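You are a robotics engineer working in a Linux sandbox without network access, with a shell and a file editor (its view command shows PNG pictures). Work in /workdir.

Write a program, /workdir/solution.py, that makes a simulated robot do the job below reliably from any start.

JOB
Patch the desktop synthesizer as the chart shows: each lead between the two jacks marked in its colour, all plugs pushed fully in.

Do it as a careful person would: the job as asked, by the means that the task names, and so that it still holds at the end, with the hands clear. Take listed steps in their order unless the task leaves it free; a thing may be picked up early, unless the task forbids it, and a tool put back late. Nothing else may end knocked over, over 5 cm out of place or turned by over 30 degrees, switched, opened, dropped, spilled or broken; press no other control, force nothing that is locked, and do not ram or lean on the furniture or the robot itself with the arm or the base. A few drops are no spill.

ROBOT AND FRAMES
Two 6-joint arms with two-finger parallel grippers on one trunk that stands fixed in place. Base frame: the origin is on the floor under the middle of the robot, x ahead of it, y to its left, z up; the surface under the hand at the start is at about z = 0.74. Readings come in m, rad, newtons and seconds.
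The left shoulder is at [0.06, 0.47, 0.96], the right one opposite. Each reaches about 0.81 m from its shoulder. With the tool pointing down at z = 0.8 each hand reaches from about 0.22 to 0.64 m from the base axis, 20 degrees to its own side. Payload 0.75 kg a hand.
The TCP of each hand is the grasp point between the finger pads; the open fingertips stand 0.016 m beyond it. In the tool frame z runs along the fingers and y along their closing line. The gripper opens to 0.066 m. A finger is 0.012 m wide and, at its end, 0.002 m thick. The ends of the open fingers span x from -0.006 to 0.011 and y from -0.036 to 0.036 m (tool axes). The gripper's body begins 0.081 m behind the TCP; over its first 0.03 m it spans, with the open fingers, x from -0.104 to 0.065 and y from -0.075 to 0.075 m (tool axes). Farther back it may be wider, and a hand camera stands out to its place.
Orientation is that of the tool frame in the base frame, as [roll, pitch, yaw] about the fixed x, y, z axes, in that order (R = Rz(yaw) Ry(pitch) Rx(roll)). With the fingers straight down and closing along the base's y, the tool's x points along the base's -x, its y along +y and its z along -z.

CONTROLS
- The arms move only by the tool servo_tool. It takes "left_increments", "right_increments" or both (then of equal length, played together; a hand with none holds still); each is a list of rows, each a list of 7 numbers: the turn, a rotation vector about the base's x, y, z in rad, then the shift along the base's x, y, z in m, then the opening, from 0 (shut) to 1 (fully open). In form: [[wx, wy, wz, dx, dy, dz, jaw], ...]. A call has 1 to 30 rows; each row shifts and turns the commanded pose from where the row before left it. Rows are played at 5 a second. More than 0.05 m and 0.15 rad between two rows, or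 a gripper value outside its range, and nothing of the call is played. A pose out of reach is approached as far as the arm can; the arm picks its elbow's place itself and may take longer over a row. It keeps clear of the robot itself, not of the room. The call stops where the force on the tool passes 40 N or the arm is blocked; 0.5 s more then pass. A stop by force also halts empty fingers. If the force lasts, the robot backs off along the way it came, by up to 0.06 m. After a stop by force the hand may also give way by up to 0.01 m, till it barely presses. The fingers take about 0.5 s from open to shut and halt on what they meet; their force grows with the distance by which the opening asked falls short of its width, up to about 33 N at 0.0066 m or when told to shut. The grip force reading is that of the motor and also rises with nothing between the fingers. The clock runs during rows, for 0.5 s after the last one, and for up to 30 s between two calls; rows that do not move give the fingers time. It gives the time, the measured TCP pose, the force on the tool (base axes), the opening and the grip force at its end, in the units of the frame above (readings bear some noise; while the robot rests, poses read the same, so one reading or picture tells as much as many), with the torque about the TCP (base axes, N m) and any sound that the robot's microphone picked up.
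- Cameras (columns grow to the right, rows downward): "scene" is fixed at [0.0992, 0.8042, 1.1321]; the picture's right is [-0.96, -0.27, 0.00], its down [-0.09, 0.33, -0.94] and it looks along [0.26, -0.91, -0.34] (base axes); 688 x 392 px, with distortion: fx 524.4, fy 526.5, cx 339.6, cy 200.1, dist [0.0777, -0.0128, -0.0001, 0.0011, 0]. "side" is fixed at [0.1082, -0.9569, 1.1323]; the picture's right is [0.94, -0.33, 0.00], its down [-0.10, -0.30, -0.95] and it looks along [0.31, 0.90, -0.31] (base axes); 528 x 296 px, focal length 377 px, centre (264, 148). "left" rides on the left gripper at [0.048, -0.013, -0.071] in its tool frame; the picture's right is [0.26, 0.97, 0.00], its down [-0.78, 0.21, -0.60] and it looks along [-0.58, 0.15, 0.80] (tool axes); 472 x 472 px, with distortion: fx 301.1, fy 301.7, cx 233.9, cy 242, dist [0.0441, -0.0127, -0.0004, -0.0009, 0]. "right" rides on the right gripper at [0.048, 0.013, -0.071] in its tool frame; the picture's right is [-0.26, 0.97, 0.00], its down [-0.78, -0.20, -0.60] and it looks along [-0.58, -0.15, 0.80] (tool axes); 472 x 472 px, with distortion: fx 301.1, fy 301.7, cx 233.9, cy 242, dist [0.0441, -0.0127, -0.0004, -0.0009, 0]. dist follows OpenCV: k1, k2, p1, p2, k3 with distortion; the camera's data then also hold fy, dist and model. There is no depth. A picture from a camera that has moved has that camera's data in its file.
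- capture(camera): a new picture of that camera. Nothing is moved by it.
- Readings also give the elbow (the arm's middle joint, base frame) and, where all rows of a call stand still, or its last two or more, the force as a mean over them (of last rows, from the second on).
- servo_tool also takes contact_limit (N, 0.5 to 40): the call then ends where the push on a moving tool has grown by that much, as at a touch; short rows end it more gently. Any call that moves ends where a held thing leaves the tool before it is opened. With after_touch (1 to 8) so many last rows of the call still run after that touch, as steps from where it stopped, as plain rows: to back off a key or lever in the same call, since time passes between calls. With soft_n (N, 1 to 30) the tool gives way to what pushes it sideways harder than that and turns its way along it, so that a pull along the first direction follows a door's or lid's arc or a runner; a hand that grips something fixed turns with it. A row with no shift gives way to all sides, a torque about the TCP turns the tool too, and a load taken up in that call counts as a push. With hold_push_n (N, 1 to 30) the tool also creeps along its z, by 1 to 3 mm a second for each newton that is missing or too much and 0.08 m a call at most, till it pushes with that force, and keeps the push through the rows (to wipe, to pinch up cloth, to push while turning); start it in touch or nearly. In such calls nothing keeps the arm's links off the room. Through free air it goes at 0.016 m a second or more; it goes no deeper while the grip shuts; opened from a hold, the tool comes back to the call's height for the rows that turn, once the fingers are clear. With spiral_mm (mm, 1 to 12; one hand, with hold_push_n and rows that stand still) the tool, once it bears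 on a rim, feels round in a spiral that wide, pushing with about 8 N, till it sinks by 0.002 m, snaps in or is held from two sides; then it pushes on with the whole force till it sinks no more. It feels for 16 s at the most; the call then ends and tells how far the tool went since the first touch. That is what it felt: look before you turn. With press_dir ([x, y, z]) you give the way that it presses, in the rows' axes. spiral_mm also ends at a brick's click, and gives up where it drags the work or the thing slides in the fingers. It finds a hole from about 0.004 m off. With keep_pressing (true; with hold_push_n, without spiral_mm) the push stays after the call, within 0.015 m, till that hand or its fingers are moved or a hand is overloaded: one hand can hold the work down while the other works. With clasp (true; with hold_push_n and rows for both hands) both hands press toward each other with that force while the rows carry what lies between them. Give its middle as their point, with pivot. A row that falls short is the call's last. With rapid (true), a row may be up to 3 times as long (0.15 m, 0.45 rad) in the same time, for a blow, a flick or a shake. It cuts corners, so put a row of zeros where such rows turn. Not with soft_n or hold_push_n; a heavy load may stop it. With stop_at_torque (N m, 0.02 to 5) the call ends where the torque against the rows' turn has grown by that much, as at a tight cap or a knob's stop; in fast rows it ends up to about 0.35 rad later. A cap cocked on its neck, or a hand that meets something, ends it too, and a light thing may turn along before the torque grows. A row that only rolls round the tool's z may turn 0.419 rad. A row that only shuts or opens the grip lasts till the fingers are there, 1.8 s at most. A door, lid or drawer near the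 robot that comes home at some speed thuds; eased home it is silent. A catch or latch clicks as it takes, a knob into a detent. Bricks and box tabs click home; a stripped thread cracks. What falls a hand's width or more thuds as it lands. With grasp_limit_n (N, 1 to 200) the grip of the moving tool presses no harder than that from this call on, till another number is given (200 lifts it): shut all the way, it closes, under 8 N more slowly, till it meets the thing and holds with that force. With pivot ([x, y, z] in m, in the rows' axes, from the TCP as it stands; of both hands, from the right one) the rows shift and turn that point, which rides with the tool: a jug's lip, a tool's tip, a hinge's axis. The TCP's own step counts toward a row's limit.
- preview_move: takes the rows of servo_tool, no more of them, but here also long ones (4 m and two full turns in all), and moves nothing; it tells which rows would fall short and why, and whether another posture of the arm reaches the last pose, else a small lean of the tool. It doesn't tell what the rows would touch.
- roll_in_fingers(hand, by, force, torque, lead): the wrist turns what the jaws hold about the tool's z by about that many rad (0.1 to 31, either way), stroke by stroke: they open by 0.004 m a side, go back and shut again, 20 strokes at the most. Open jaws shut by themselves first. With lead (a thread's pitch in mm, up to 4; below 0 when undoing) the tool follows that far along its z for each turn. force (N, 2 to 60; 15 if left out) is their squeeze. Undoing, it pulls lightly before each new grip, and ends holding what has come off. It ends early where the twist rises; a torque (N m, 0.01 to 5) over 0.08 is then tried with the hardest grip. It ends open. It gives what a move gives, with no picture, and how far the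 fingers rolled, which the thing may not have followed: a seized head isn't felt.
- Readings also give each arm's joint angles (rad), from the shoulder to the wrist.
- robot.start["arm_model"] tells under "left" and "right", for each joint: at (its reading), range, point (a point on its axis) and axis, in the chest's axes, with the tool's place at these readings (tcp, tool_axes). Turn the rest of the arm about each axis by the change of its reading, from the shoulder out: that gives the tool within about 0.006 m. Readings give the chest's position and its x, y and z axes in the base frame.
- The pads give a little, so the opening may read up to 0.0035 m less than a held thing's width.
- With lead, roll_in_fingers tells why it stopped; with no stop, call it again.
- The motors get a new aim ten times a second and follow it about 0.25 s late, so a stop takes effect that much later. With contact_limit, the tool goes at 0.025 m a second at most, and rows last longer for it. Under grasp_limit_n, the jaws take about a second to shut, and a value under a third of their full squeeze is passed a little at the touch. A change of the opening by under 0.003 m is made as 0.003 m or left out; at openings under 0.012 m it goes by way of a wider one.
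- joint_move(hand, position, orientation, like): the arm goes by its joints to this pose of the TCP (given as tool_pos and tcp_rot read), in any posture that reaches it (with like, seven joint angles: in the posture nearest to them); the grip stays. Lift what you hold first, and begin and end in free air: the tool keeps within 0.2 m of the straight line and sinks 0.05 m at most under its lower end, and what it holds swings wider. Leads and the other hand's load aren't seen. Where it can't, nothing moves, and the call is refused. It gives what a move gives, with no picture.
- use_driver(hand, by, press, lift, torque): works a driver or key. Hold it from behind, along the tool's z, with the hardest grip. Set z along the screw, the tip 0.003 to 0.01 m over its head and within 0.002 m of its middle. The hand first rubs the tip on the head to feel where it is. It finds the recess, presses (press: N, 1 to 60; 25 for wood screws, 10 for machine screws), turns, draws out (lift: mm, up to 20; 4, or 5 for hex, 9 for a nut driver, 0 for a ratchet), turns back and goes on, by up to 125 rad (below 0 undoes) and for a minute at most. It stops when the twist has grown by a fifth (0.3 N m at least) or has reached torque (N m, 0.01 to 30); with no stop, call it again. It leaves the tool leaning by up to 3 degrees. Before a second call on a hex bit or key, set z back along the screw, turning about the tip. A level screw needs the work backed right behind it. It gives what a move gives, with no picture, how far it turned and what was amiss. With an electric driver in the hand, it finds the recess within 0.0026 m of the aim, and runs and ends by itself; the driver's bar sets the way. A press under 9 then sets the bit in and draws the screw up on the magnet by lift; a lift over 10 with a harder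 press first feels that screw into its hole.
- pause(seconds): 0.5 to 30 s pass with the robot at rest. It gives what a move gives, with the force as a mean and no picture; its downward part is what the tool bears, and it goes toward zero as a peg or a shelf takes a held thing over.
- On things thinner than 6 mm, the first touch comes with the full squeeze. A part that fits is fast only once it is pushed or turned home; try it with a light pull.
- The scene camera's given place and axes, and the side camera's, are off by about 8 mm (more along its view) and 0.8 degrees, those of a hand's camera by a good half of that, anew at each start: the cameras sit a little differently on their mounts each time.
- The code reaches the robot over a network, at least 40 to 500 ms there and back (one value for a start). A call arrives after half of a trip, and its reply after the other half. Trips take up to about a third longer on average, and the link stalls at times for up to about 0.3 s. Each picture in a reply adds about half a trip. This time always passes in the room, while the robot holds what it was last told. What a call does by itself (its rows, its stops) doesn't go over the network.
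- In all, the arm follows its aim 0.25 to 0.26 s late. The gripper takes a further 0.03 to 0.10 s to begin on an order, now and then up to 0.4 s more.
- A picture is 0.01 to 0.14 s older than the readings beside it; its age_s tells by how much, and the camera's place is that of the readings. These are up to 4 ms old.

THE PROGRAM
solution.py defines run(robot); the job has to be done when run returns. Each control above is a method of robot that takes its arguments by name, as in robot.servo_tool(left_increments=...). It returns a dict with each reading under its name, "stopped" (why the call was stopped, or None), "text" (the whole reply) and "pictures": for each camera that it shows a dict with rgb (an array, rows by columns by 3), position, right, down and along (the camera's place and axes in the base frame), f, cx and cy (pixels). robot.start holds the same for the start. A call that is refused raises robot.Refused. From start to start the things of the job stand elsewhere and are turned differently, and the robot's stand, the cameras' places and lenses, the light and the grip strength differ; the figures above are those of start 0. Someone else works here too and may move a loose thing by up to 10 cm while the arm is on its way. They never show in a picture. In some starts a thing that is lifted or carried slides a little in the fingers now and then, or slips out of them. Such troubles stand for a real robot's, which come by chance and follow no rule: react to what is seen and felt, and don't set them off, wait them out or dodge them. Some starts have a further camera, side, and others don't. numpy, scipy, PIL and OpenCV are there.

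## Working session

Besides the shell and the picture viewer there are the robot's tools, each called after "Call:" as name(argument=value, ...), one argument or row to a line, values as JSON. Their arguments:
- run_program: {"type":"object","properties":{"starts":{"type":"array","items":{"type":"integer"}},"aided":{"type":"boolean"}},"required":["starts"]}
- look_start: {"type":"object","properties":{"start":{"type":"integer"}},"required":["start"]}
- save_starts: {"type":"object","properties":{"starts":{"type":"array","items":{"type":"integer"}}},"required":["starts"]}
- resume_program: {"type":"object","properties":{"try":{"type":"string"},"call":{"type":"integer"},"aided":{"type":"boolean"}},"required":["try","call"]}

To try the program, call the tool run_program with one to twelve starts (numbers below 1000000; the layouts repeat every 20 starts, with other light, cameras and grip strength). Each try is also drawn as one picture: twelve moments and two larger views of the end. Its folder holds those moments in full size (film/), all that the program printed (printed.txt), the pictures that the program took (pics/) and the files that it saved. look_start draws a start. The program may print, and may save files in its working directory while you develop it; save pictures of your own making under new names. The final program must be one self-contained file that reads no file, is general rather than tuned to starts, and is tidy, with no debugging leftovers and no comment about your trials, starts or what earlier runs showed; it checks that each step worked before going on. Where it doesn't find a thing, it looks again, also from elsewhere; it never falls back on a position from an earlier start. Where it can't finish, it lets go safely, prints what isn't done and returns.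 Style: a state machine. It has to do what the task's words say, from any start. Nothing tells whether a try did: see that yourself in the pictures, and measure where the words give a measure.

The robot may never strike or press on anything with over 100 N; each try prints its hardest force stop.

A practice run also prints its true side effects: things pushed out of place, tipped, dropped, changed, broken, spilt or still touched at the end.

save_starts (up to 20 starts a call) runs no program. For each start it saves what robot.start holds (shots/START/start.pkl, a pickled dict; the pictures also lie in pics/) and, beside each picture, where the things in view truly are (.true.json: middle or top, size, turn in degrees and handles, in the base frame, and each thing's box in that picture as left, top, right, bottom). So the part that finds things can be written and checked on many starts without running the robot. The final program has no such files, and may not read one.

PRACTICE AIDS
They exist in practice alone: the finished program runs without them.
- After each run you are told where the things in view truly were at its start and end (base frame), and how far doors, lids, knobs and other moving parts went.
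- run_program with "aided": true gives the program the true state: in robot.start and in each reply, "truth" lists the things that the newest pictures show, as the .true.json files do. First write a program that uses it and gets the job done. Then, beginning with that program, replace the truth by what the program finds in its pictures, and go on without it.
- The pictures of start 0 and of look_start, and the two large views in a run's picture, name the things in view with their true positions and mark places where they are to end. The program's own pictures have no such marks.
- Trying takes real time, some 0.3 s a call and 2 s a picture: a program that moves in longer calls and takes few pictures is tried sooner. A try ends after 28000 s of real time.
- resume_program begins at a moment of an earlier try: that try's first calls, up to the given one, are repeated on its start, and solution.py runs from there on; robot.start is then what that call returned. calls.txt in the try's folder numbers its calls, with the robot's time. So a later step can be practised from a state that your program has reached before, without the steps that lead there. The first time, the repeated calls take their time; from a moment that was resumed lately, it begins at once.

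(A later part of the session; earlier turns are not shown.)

Call:
run_program(
  starts=[60,61,63,73,75,78],
  aided=true,
)

```text
start 60: the program ran to its end; ended at 264 s after 132 calls; force stops 5, the hardest at 53 N; side effects: none; picture: runs/029_start60/film.png
truly, at the start (base frame, m): green patch lead middle [0.356, 0.277, 0.751]; green patch plug middle [0.225, 0.292, 0.755], turned -89.0 degrees; green patch plug middle [0.225, 0.257, 0.755], turned -89.0 degrees; red patch lead middle [0.357, 0.207, 0.751]; red patch plug middle [0.226, 0.222, 0.755], turned -89.0 degrees; red patch plug middle [0.227, 0.187, 0.755], turned -89.0 degrees; white patch lead middle [0.358, 0.137, 0.751]; white patch plug middle [0.227, 0.152, 0.755], turned -89.0 degrees; white patch plug middle [0.228, 0.117, 0.755], turned -89.0 degrees; yellow patch lead middle [0.366, -0.283, 0.751]; yellow patch plug middle [0.235, -0.268, 0.755], turned -89.0 degrees; yellow patch plug middle [0.236, -0.303, 0.755], turned -89.0 degrees; orange patch lead middle [0.368, -0.353, 0.751]; orange patch plug middle [0.237, -0.338, 0.755], turned -89.0 degrees; orange patch plug middle [0.237, -0.373, 0.755], turned -89.0 degrees; blue patch lead middle [0.369, -0.423, 0.751]
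truly, at the end (base frame, m): green patch lead middle [0.356, 0.277, 0.751]; green patch plug middle [0.225, 0.292, 0.755], turned -89.0 degrees; green patch plug middle [0.225, 0.257, 0.755], turned -89.0 degrees; red patch lead middle [0.357, 0.207, 0.751]; red patch plug middle [0.226, 0.222, 0.755], turned -89.0 degrees; red patch plug middle [0.227, 0.187, 0.755], turned -89.0 degrees; white patch lead middle [0.339, -0.048, 0.807]; white patch plug middle [0.352, -0.204, 0.801], turned -135.0 degrees; white patch plug middle [0.232, 0.03, 0.757], turned -162.0 degrees; yellow patch lead middle [0.366, -0.283, 0.751]; yellow patch plug middle [0.235, -0.269, 0.755], turned -89.0 degrees; yellow patch plug middle [0.236, -0.303, 0.755], turned -89.0 degrees; orange patch lead middle [0.368, -0.353, 0.751]; orange patch plug middle [0.236, -0.338, 0.755], turned -89.0 degrees; orange patch plug middle [0.237, -0.373, 0.755], turned -89.0 degrees; blue patch lead middle [0.369, -0.423, 0.751]
Trouble: the jacks are not where they were
Trouble: the left hand was held back: stopped in row 5 (left hand): the force on the tool passed its limit at 41 N (the readings are from after the stop); the commanded pose is now the measured one
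Trouble: the left hand was held back: stopped in row 6 (left hand): the force on the tool passed its limit at 41 N (the readings are from after the stop); the commanded pose is now the measured one
Trouble: the left hand was held back: stopped in row 6 (left hand): the force on the tool passed its limit at 41 N (the readings are from after the stop); the commanded pose is now the measured one
Trouble: the left hand was held back: stopped in row 1 (left hand): the force on the tool passed its limit at 53 N (the readings are from after the stop); the commanded pose is now the measured one
Trouble: the synthesizer is no longer where it was
Not done: no red plug is in the jack of column 1, row 2.
Not done: no red plug is in the jack of column 2, row 2.
Not done: no blue plug is in the jack of column 2, row 3.
Not done: no green plug is in the jack of column 3, row 2.
Not done: no green plug is in the jack of column 4, row 2.
Not done: no white plug is in the jack of column 4, row 3.
Not done: no yellow plug is in the jack of column 5, row 2.
Not done: no orange plug is in the jack of column 5, row 3.
Not done: no orange plug is in the jack of column 6, row 3.
Not done: no blue plug is in the jack of column 4, row 1.
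Not done: no yellow plug is in the jack of column 1, row 3.

start 61: the program ran to its end; ended at 3059 s after 1567 calls; force stops 0; side effects: none; picture: runs/029_start61/film.png
truly, at the start (base frame, m): green patch lead middle [0.467, 0.326, 0.751]; green patch plug middle [0.336, 0.343, 0.755], turned -89.0 degrees; green patch plug middle [0.336, 0.308, 0.755], turned -90.0 degrees; red patch lead middle [0.468, 0.256, 0.751]; red patch plug middle [0.337, 0.273, 0.755], turned -89.0 degrees; red patch plug middle [0.337, 0.238, 0.755], turned -90.0 degrees; white patch lead middle [0.468, 0.186, 0.751]; white patch plug middle [0.337, 0.203, 0.755], turned -89.0 degrees; white patch plug middle [0.338, 0.168, 0.755], turned -90.0 degrees; yellow patch lead middle [0.472, -0.234, 0.751]; yellow patch plug middle [0.341, -0.217, 0.755], turned -89.0 degrees; yellow patch plug middle [0.341, -0.252, 0.755], turned -90.0 degrees; orange patch lead middle [0.473, -0.304, 0.751]; orange patch plug middle [0.342, -0.287, 0.755], turned -89.0 degrees; orange patch plug middle [0.342, -0.322, 0.755], turned -90.0 degrees; blue patch lead middle [0.473, -0.374, 0.751]
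truly, at the end (base frame, m): green patch lead middle [0.436, 0.004, 0.823]; green patch plug middle [0.379, 0.18, 0.757], turned 42.0 degrees; green patch plug middle [0.459, -0.049, 0.801], turned -127.0 degrees; red patch lead middle [0.531, 0.061, 0.814]; red patch plug middle [0.458, 0.055, 0.801], turned 146.0 degrees; red patch plug middle [0.458, 0.106, 0.801], turned -103.0 degrees; white patch lead middle [0.493, -0.068, 0.838]; white patch plug middle [0.459, -0.154, 0.801], turned -61.0 degrees; white patch plug middle [0.417, -0.05, 0.801], turned -37.0 degrees; yellow patch lead middle [0.458, -0.033, 0.821]; yellow patch plug middle [0.416, 0.106, 0.801], turned 131.0 degrees; yellow patch plug middle [0.459, -0.101, 0.801], turned -95.0 degrees; orange patch lead middle [0.499, -0.114, 0.833]; orange patch plug middle [0.417, -0.154, 0.801], turned -90.0 degrees; orange patch plug middle [0.417, -0.102, 0.801], turned -24.0 degrees; blue patch lead middle [0.401, -0.001, 0.801]
Trouble: the jacks are not where they were
Trouble: the yellow plug slipped out
Trouble: the jacks are not where they were
Trouble: the jacks are not where they were
Trouble: the jacks are not where they were
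Trouble: the jacks are not where they were
Trouble: the blue plug was missed
Trouble: the green plug could not be seen over its jack
Trouble: the green plug could not be seen over its jack
Trouble: the green plug could not be seen over its jack
Trouble: the green plug could not be seen over its jack
Trouble: the green plug could not be taken from the left hand
Trouble: there is no place to lay the green plug
Trouble: there is no place to lay the green plug
Trouble: there is no place to lay the green plug
Trouble: there is no place to lay the green plug
Trouble: fault
Trouble: the green plug could not be seen over its jack
Trouble: the green plug could not be seen over its jack
Trouble: the white plug could not be seen over its jack
Trouble: there is no place to lay the white plug
Trouble: there is no place to lay the white plug
Trouble: there is no place to lay the white plug
Trouble: there is no place to lay the white plug
Trouble: the white plug can't be gripped where it lies
Trouble: no free white plug was found
Not done: no blue plug is in the jack of column 2, row 3.
Not done: no green plug is in the jack of column 3, row 2.

start 63: the program ran to its end; ended at 2594 s after 1595 calls; force stops 1, the hardest at 40 N; side effects: none; picture: runs/029_start63/film.png
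truly, at the start (base frame, m): green patch lead middle [0.411, 0.374, 0.751]; green patch plug middle [0.28, 0.391, 0.755], turned -90.0 degrees; green patch plug middle [0.28, 0.356, 0.755], turned -90.0 degrees; red patch lead middle [0.411, 0.304, 0.751]; red patch plug middle [0.28, 0.321, 0.755], turned -90.0 degrees; red patch plug middle [0.28, 0.286, 0.755], turned -90.0 degrees; white patch lead middle [0.411, 0.234, 0.751]; white patch plug middle [0.28, 0.251, 0.755], turned -90.0 degrees; white patch plug middle [0.281, 0.216, 0.755], turned -90.0 degrees; yellow patch lead middle [0.413, -0.186, 0.751]; yellow patch plug middle [0.282, -0.169, 0.755], turned -90.0 degrees; yellow patch plug middle [0.282, -0.204, 0.755], turned -90.0 degrees; orange patch lead middle [0.413, -0.256, 0.751]; orange patch plug middle [0.282, -0.239, 0.755], turned -90.0 degrees; orange patch plug middle [0.282, -0.274, 0.755], turned -90.0 degrees; blue patch lead middle [0.413, -0.326, 0.751]
truly, at the end (base frame, m): green patch lead middle [0.357, -0.035, 0.791]; green patch plug middle [0.259, -0.103, 0.755], turned -135.0 degrees; green patch plug middle [0.401, -0.002, 0.801], turned 62.0 degrees; red patch lead middle [0.463, 0.095, 0.81]; red patch plug middle [0.401, 0.102, 0.801], turned 149.0 degrees; red patch plug middle [0.401, 0.154, 0.801], turned -112.0 degrees; white patch lead middle [0.456, -0.027, 0.832]; white patch plug middle [0.401, -0.106, 0.801], turned -116.0 degrees; white patch plug middle [0.359, -0.002, 0.801], turned 41.0 degrees; yellow patch lead middle [0.402, 0.022, 0.82]; yellow patch plug middle [0.359, 0.154, 0.801], turned -179.0 degrees; yellow patch plug middle [0.401, -0.054, 0.801], turned -101.0 degrees; orange patch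 lead middle [0.443, -0.066, 0.848]; orange patch plug middle [0.359, -0.054, 0.801], turned -70.0 degrees; orange patch plug middle [0.359, -0.106, 0.801], turned 5.0 degrees; blue patch lead middle [0.44, 0.098, 0.848]
Trouble: the jacks are not where they were
Trouble: the left hand was held back: stopped in row 6 (left hand): the force on the tool passed its limit at 40 N (the readings are from after the stop); the commanded pose is now the measured one
Trouble: the yellow plug slipped out
Trouble: the blue plug could not be seen over its jack
Trouble: there is no place to lay the blue plug
Trouble: there is no place to lay the blue plug
Trouble: there is no place to lay the blue plug
Trouble: there is no place to lay the blue plug
Trouble: the blue plug can't be gripped where it lies
Trouble: the blue plug can't be gripped where it lies
Trouble: the blue plug can't be gripped where it lies
Trouble: the blue plug can't be gripped where it lies
Trouble: the jacks are not where they were
Trouble: the green plug could not be seen over its jack
Trouble: the green plug could not be seen over its jack
Trouble: there is no place to lay the green plug
Trouble: there is no place to lay the green plug
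Trouble: there is no place to lay the green plug
Trouble: there is no place to lay the green plug
Trouble: the green plug could not be seen over its jack
Trouble: the green plug could not be taken from the left hand
Trouble: the step land gets no further
Trouble: the step land gets no further
Trouble: the white plug was missed
Trouble: the white plug was missed
Trouble: the white plug was missed
Trouble: fault
Not done: no blue plug is in the jack of column 2, row 3.
Not done: no green plug is in the jack of column 3, row 2.

start 73: the program ran to its end; ended at 2138 s after 1117 calls; force stops 0; side effects: none; picture: runs/029_start73/film.png
truly, at the start (base frame, m): green patch lead middle [0.514, 0.265, 0.751]; green patch plug middle [0.384, 0.281, 0.755], turned -89.0 degrees; green patch plug middle [0.384, 0.246, 0.755], turned -89.0 degrees; red patch lead middle [0.515, 0.195, 0.751]; red patch plug middle [0.384, 0.211, 0.755], turned -89.0 degrees; red patch plug middle [0.385, 0.176, 0.755], turned -89.0 degrees; white patch lead middle [0.516, 0.125, 0.751]; white patch plug middle [0.385, 0.141, 0.755], turned -89.0 degrees; white patch plug middle [0.385, 0.106, 0.755], turned -89.0 degrees; yellow patch lead middle [0.52, -0.295, 0.751]; yellow patch plug middle [0.389, -0.279, 0.755], turned -89.0 degrees; yellow patch plug middle [0.39, -0.314, 0.755], turned -89.0 degrees; orange patch lead middle [0.521, -0.365, 0.751]; orange patch plug middle [0.39, -0.349, 0.755], turned -89.0 degrees; orange patch plug middle [0.39, -0.384, 0.755], turned -89.0 degrees; blue patch lead middle [0.522, -0.436, 0.751]
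truly, at the end (base frame, m): green patch lead middle [0.579, 0.033, 0.785]; green patch plug middle [0.49, 0.17, 0.755], turned -122.0 degrees; green patch plug middle [0.505, -0.059, 0.801], turned -36.0 degrees; red patch lead middle [0.574, -0.009, 0.807]; red patch plug middle [0.504, -0.007, 0.801], turned 129.0 degrees; red patch plug middle [0.504, 0.045, 0.801], turned -116.0 degrees; white patch lead middle [0.501, 0.015, 0.82]; white patch plug middle [0.373, 0.142, 0.757], turned -139.0 degrees; white patch plug middle [0.463, -0.111, 0.801], turned 178.0 degrees; yellow patch lead middle [0.548, -0.036, 0.824]; yellow patch plug middle [0.506, -0.163, 0.801], turned -83.0 degrees; yellow patch plug middle [0.462, 0.045, 0.801], turned 82.0 degrees; orange patch lead middle [0.548, -0.181, 0.838]; orange patch plug middle [0.465, -0.215, 0.801], turned -92.0 degrees; orange patch plug middle [0.464, -0.163, 0.801], turned -25.0 degrees; blue patch lead middle [0.521, -0.022, 0.832]
Trouble: the jacks are not where they were
Trouble: the yellow plug slipped out
Trouble: the jacks are not where they were
Trouble: the green plug could not be seen over its jack
Trouble: the jacks are not where they were
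Trouble: the left hand was held back: stopped in row 2 (left hand): the held thing left the tool; the commanded pose is now the measured one
Trouble: the blue plug was missed
Trouble: the right hand was held back: out of reach
Trouble: the green plug can't be gripped where it lies
Trouble: the green plug can't be gripped where it lies
Trouble: the green plug was missed
Trouble: the green plug was missed
Trouble: the white plug was missed
Trouble: the white plug was missed
Trouble: the white plug was missed
Trouble: the white plug was missed
Trouble: the white plug was missed
Trouble: the white plug was missed
Trouble: fault
Not done: the red plug in column 2, row 2 is not fully in.
Not done: no blue plug is in the jack of column 2, row 3.
Not done: no green plug is in the jack of column 4, row 2.
Not done: no white plug is in the jack of column 6, row 2.

start 75: the program ran to its end; ended at 2280 s after 1156 calls; force stops 3, the hardest at 48 N; side effects: none; picture: runs/029_start75/film.png
truly, at the start (base frame, m): green patch lead middle [0.474, 0.379, 0.751]; green patch plug middle [0.343, 0.397, 0.755], turned -90.0 degrees; green patch plug middle [0.343, 0.362, 0.755], turned -90.0 degrees; red patch lead middle [0.474, 0.309, 0.751]; red patch plug middle [0.343, 0.327, 0.755], turned -90.0 degrees; red patch plug middle [0.343, 0.292, 0.755], turned -90.0 degrees; white patch lead middle [0.474, 0.239, 0.751]; white patch plug middle [0.343, 0.257, 0.755], turned -90.0 degrees; white patch plug middle [0.343, 0.222, 0.755], turned -90.0 degrees; yellow patch lead middle [0.473, -0.181, 0.751]; yellow patch plug middle [0.343, -0.163, 0.755], turned -90.0 degrees; yellow patch plug middle [0.343, -0.198, 0.755], turned -90.0 degrees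; orange patch lead middle [0.473, -0.251, 0.751]; orange patch plug middle [0.342, -0.233, 0.755], turned -90.0 degrees; orange patch plug middle [0.342, -0.268, 0.755], turned -90.0 degrees; blue patch lead middle [0.473, -0.321, 0.751]
truly, at the end (base frame, m): green patch lead middle [0.423, 0.101, 0.802]; green patch plug middle [0.348, -0.029, 0.755], turned -61.0 degrees; green patch plug middle [0.462, 0.055, 0.801], turned -67.0 degrees; red patch lead middle [0.53, 0.114, 0.816]; red patch plug middle [0.462, 0.107, 0.802], turned 162.0 degrees; red patch plug middle [0.462, 0.159, 0.801], turned -108.0 degrees; white patch lead middle [0.481, -0.041, 0.82]; white patch plug middle [0.461, -0.102, 0.801], turned -125.0 degrees; white patch plug middle [0.419, 0.003, 0.801], turned 73.0 degrees; yellow patch lead middle [0.422, 0.041, 0.821]; yellow patch plug middle [0.46, 0.146, 0.797], turned -120.0 degrees; yellow patch plug middle [0.461, -0.049, 0.801], turned -66.0 degrees; orange patch lead middle [0.5, -0.059, 0.843]; orange patch plug middle [0.419, -0.101, 0.801], turned -79.0 degrees; orange patch plug middle [0.419, -0.049, 0.801], turned -15.0 degrees; blue patch lead middle [0.526, 0.094, 0.843]
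Trouble: the jacks are not where they were
Trouble: the left hand was held back: stopped in row 1 (left hand): the force on the tool passed its limit at 48 N (the readings are from after the stop); the commanded pose is now the measured one
Trouble: the left hand was held back: stopped in row 9 (left hand): the force on the tool passed its limit at 40 N (the readings are from after the stop); the commanded pose is now the measured one
Trouble: the blue plug slipped out
Trouble: the jacks are not where they were
Trouble: the jacks are not where they were
Trouble: the green plug could not be seen over its jack
Trouble: the green plug could not be seen over its jack
Trouble: the green plug was missed
Trouble: the white plug can't be gripped where it lies
Trouble: the white plug can't be gripped where it lies
Trouble: the white plug can't be gripped where it lies
Trouble: fault
Trouble: the yellow plug could not be seen over its jack
Trouble: the yellow plug could not be seen over its jack
Trouble: the left hand was held back: stopped in row 2 (left hand): the held thing left the tool; the commanded pose is now the measured one
Trouble: the yellow plug can't be gripped where it lies
Trouble: the yellow plug can't be gripped where it lies
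Not done: no yellow plug is in the jack of column 1, row 3.
Not done: no green plug is in the jack of column 4, row 2.

start 78: the program ran to its end; ended at 2742 s after 1669 calls; force stops 2, the hardest at 40 N; side effects: none; picture: runs/029_start78/film.png
truly, at the start (base frame, m): green patch lead middle [0.466, 0.325, 0.751]; green patch plug middle [0.335, 0.342, 0.755], turned -90.0 degrees; green patch plug middle [0.335, 0.307, 0.755], turned -90.0 degrees; red patch lead middle [0.466, 0.255, 0.751]; red patch plug middle [0.335, 0.272, 0.755], turned -90.0 degrees; red patch plug middle [0.335, 0.237, 0.755], turned -90.0 degrees; white patch lead middle [0.466, 0.185, 0.751]; white patch plug middle [0.335, 0.202, 0.755], turned -90.0 degrees; white patch plug middle [0.335, 0.167, 0.755], turned -90.0 degrees; yellow patch lead middle [0.466, -0.235, 0.751]; yellow patch plug middle [0.335, -0.218, 0.755], turned -90.0 degrees; yellow patch plug middle [0.335, -0.253, 0.755], turned -90.0 degrees; orange patch lead middle [0.466, -0.305, 0.751]; orange patch plug middle [0.335, -0.288, 0.755], turned -90.0 degrees; orange patch plug middle [0.335, -0.323, 0.755], turned -90.0 degrees; blue patch lead middle [0.466, -0.376, 0.751]
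truly, at the end (base frame, m): green patch lead middle [0.483, 0.03, 0.835]; green patch plug middle [0.456, -0.052, 0.801], turned -11.0 degrees; green patch plug middle [0.423, 0.058, 0.802], turned 172.0 degrees; red patch lead middle [0.517, 0.114, 0.807]; red patch plug middle [0.456, 0.053, 0.801], turned -73.0 degrees; red patch plug middle [0.456, 0.104, 0.801], turned -108.0 degrees; white patch lead middle [0.501, -0.053, 0.846]; white patch plug middle [0.414, -0.052, 0.801], turned -148.0 degrees; white patch plug middle [0.456, -0.155, 0.801], turned -89.0 degrees; yellow patch lead middle [0.415, -0.042, 0.808]; yellow patch plug middle [0.414, 0.104, 0.801], turned 99.0 degrees; yellow patch plug middle [0.456, -0.104, 0.801], turned -101.0 degrees; orange patch lead middle [0.492, -0.112, 0.82]; orange patch plug middle [0.414, -0.156, 0.802], turned -91.0 degrees; orange patch plug middle [0.414, -0.104, 0.801], turned -29.0 degrees; blue patch lead middle [0.404, 0.014, 0.817]
Trouble: the jacks are not where they were
Trouble: the left hand was held back: stopped in row 6 (left hand): the force on the tool passed its limit at 40 N (the readings are from after the stop); the commanded pose is now the measured one
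Trouble: the yellow plug slipped out
Trouble: the jacks are not where they were
Trouble: the blue plug was missed
Trouble: the jacks are not where they were
Trouble: the left hand was held back: out of reach
Trouble: the jacks are not where they were
Trouble: the step land gets no further
Trouble: the green plug could not be seen over its jack
Trouble: the green plug could not be seen over its jack
Trouble: the green plug could not be seen over its jack
Trouble: there is no place to lay the green plug
Trouble: there is no place to lay the green plug
Trouble: there is no place to lay the green plug
Trouble: there is no place to lay the green plug
Trouble: the green plug could not be seen over its jack
Trouble: the green plug could not be seen over its jack
Trouble: the green plug could not be seen over its jack
Trouble: fault
Trouble: the left hand was held back: stopped in row 2 (left hand): the force on the tool passed its limit at 40 N (the readings are from after the stop); the commanded pose is now the measured one
Trouble: the step land gets no further
Trouble: the green plug could not be seen over its jack
Not done: no blue plug is in the jack of column 2, row 3.
Not done: no green plug is in the jack of column 3, row 2.
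```

```bash
cd /workdir && ls && cat exp.py && cat mk.sh && wc -l src/*.py
```

```text
D.npy
base.py
cal.pkl
cals.pkl
dev.py
draw.py
ed.py
exp.py
exp_faults.py
exp_obs.py
g.py
kin.py
lib.py
mk.sh
mont.py
out.sh
pair.py
pics
recal.py
runs
shots
show.py
solution.py
src
src_024
src_026
src_028
src_v1
start0
summ.py
t1.py
t10.py
t11.py
t12.py
t13.py
t14.py
t15.py
t16.py
t17.py
t18.py
t19.py
t2.py
t20.py
t21.py
t22.py
t23.py
t24.py
t25.py
t26.py
t27.py
t28.py
t29.py
t3.py
t30.py
t31.py
t32.py
t33.py
t34.py
t35.py
t36.py
t37.py
t38.py
t39.py
t4.py
t40.py
t41.py
t42.py
t43.py
t44.py
t45.py
t46.py
t47.py
t48.py
t49.py
t5.py
t50.py
t51.py
t52.py
t53.py
t54.py
t55.py
t56.py
t57.py
t58.py
t59.py
t6.py
t60.py
t61.py
t62.py
t63.py
t64.py
t65.py
t66.py
t7.py
t8.py
t9.py
v
zoom.py

_DONE=set()
def _once(k):
    if k in _DONE: return False
    _DONE.add(k); note('PRINT FAULT',k); return True
def _loosen(h,w,shut=True):
    h.jaw=w; h.command([h.joints+h.lead])
    if shut: h.jaw=0.0; h.command([h.joints+h.lead])
_press=Push.press
def _pr(p,depth,force):
    k=len(_JOB[0].seated)
    if k in PLAN['half'] and _once(('half',k)): p.relax(); _loosen(p.hand,0.03,False); raise Trouble('fault')
    return _press(p,depth,force)
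Push.press=_pr
PLAN=dict(half=(0,6),drop_over=(3,),drop_high=(4,9),slide_low=(7,),slide_high=(),skip=())
def HALT(job,name):
    k=len(job.seated)
    if name=='watch' and k in PLAN['drop_over'] and _once(('drop_over',k)): _loosen(job.hand,0.03)
    if name in('carry','take_over') and k in PLAN['drop_high'] and _once(('drop_high',k)):
        if name=='carry':
            h=job.hand; a=raised(h.pose()); h.travel(shifted(a,0.4*(job.calibration.jack(job.jack)-a[0])*[1,1,0]))
        _loosen(job.hand,0.03)
    if name=='land' and k in PLAN['slide_low'] and _once(('slide_low',k)): _loosen(job.hand,0.0122)
    if name=='watch' and k in PLAN['slide_high'] and _once(('slide_high',k)): _loosen(job.hand,0.0122)
    if name=='choose' and k in PLAN['skip'] and _once(('skip',k)):
        j=[j for j in job.patch if j not in job.seated][0]; job.seated[j]=job.patch[j]
    return False
PLAN=dict(half=(7,),drop_over=(3,),drop_high=(10,),slide_low=(),slide_high=(),skip=())
_SH={1:(0.03,-0.06,0.15),5:(-0.008,0.012,0.03),9:(0.006,-0.008,-0.03)}
_H=HALT
def HALT(job,name):
    k=len(job.seated)
    if name=='carry' and k in _SH and _once(('shift',k)):
        note('  panel was',job.calibration.x[:4]); job.calibration.x[[0,1,3]]+=_SH[k]
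    if name in('choose','find_panel') and job.visits['recover']: note('  panel',name,job.calibration.x[:4])
    return _H(job,name)
cat src/[a-y]_*.py dev.py exp.py > solution.py
   153 src/a_geom.py
    91 src/b_cam.py
   138 src/c_calib.py
   128 src/d_panel.py
    73 src/e_fingers.py
   233 src/f_plugs.py
    53 src/g_chart.py
   104 src/k_room.py
   272 src/m_hand.py
   264 src/n_plan.py
   592 src/p_job.py
  2101 total
```

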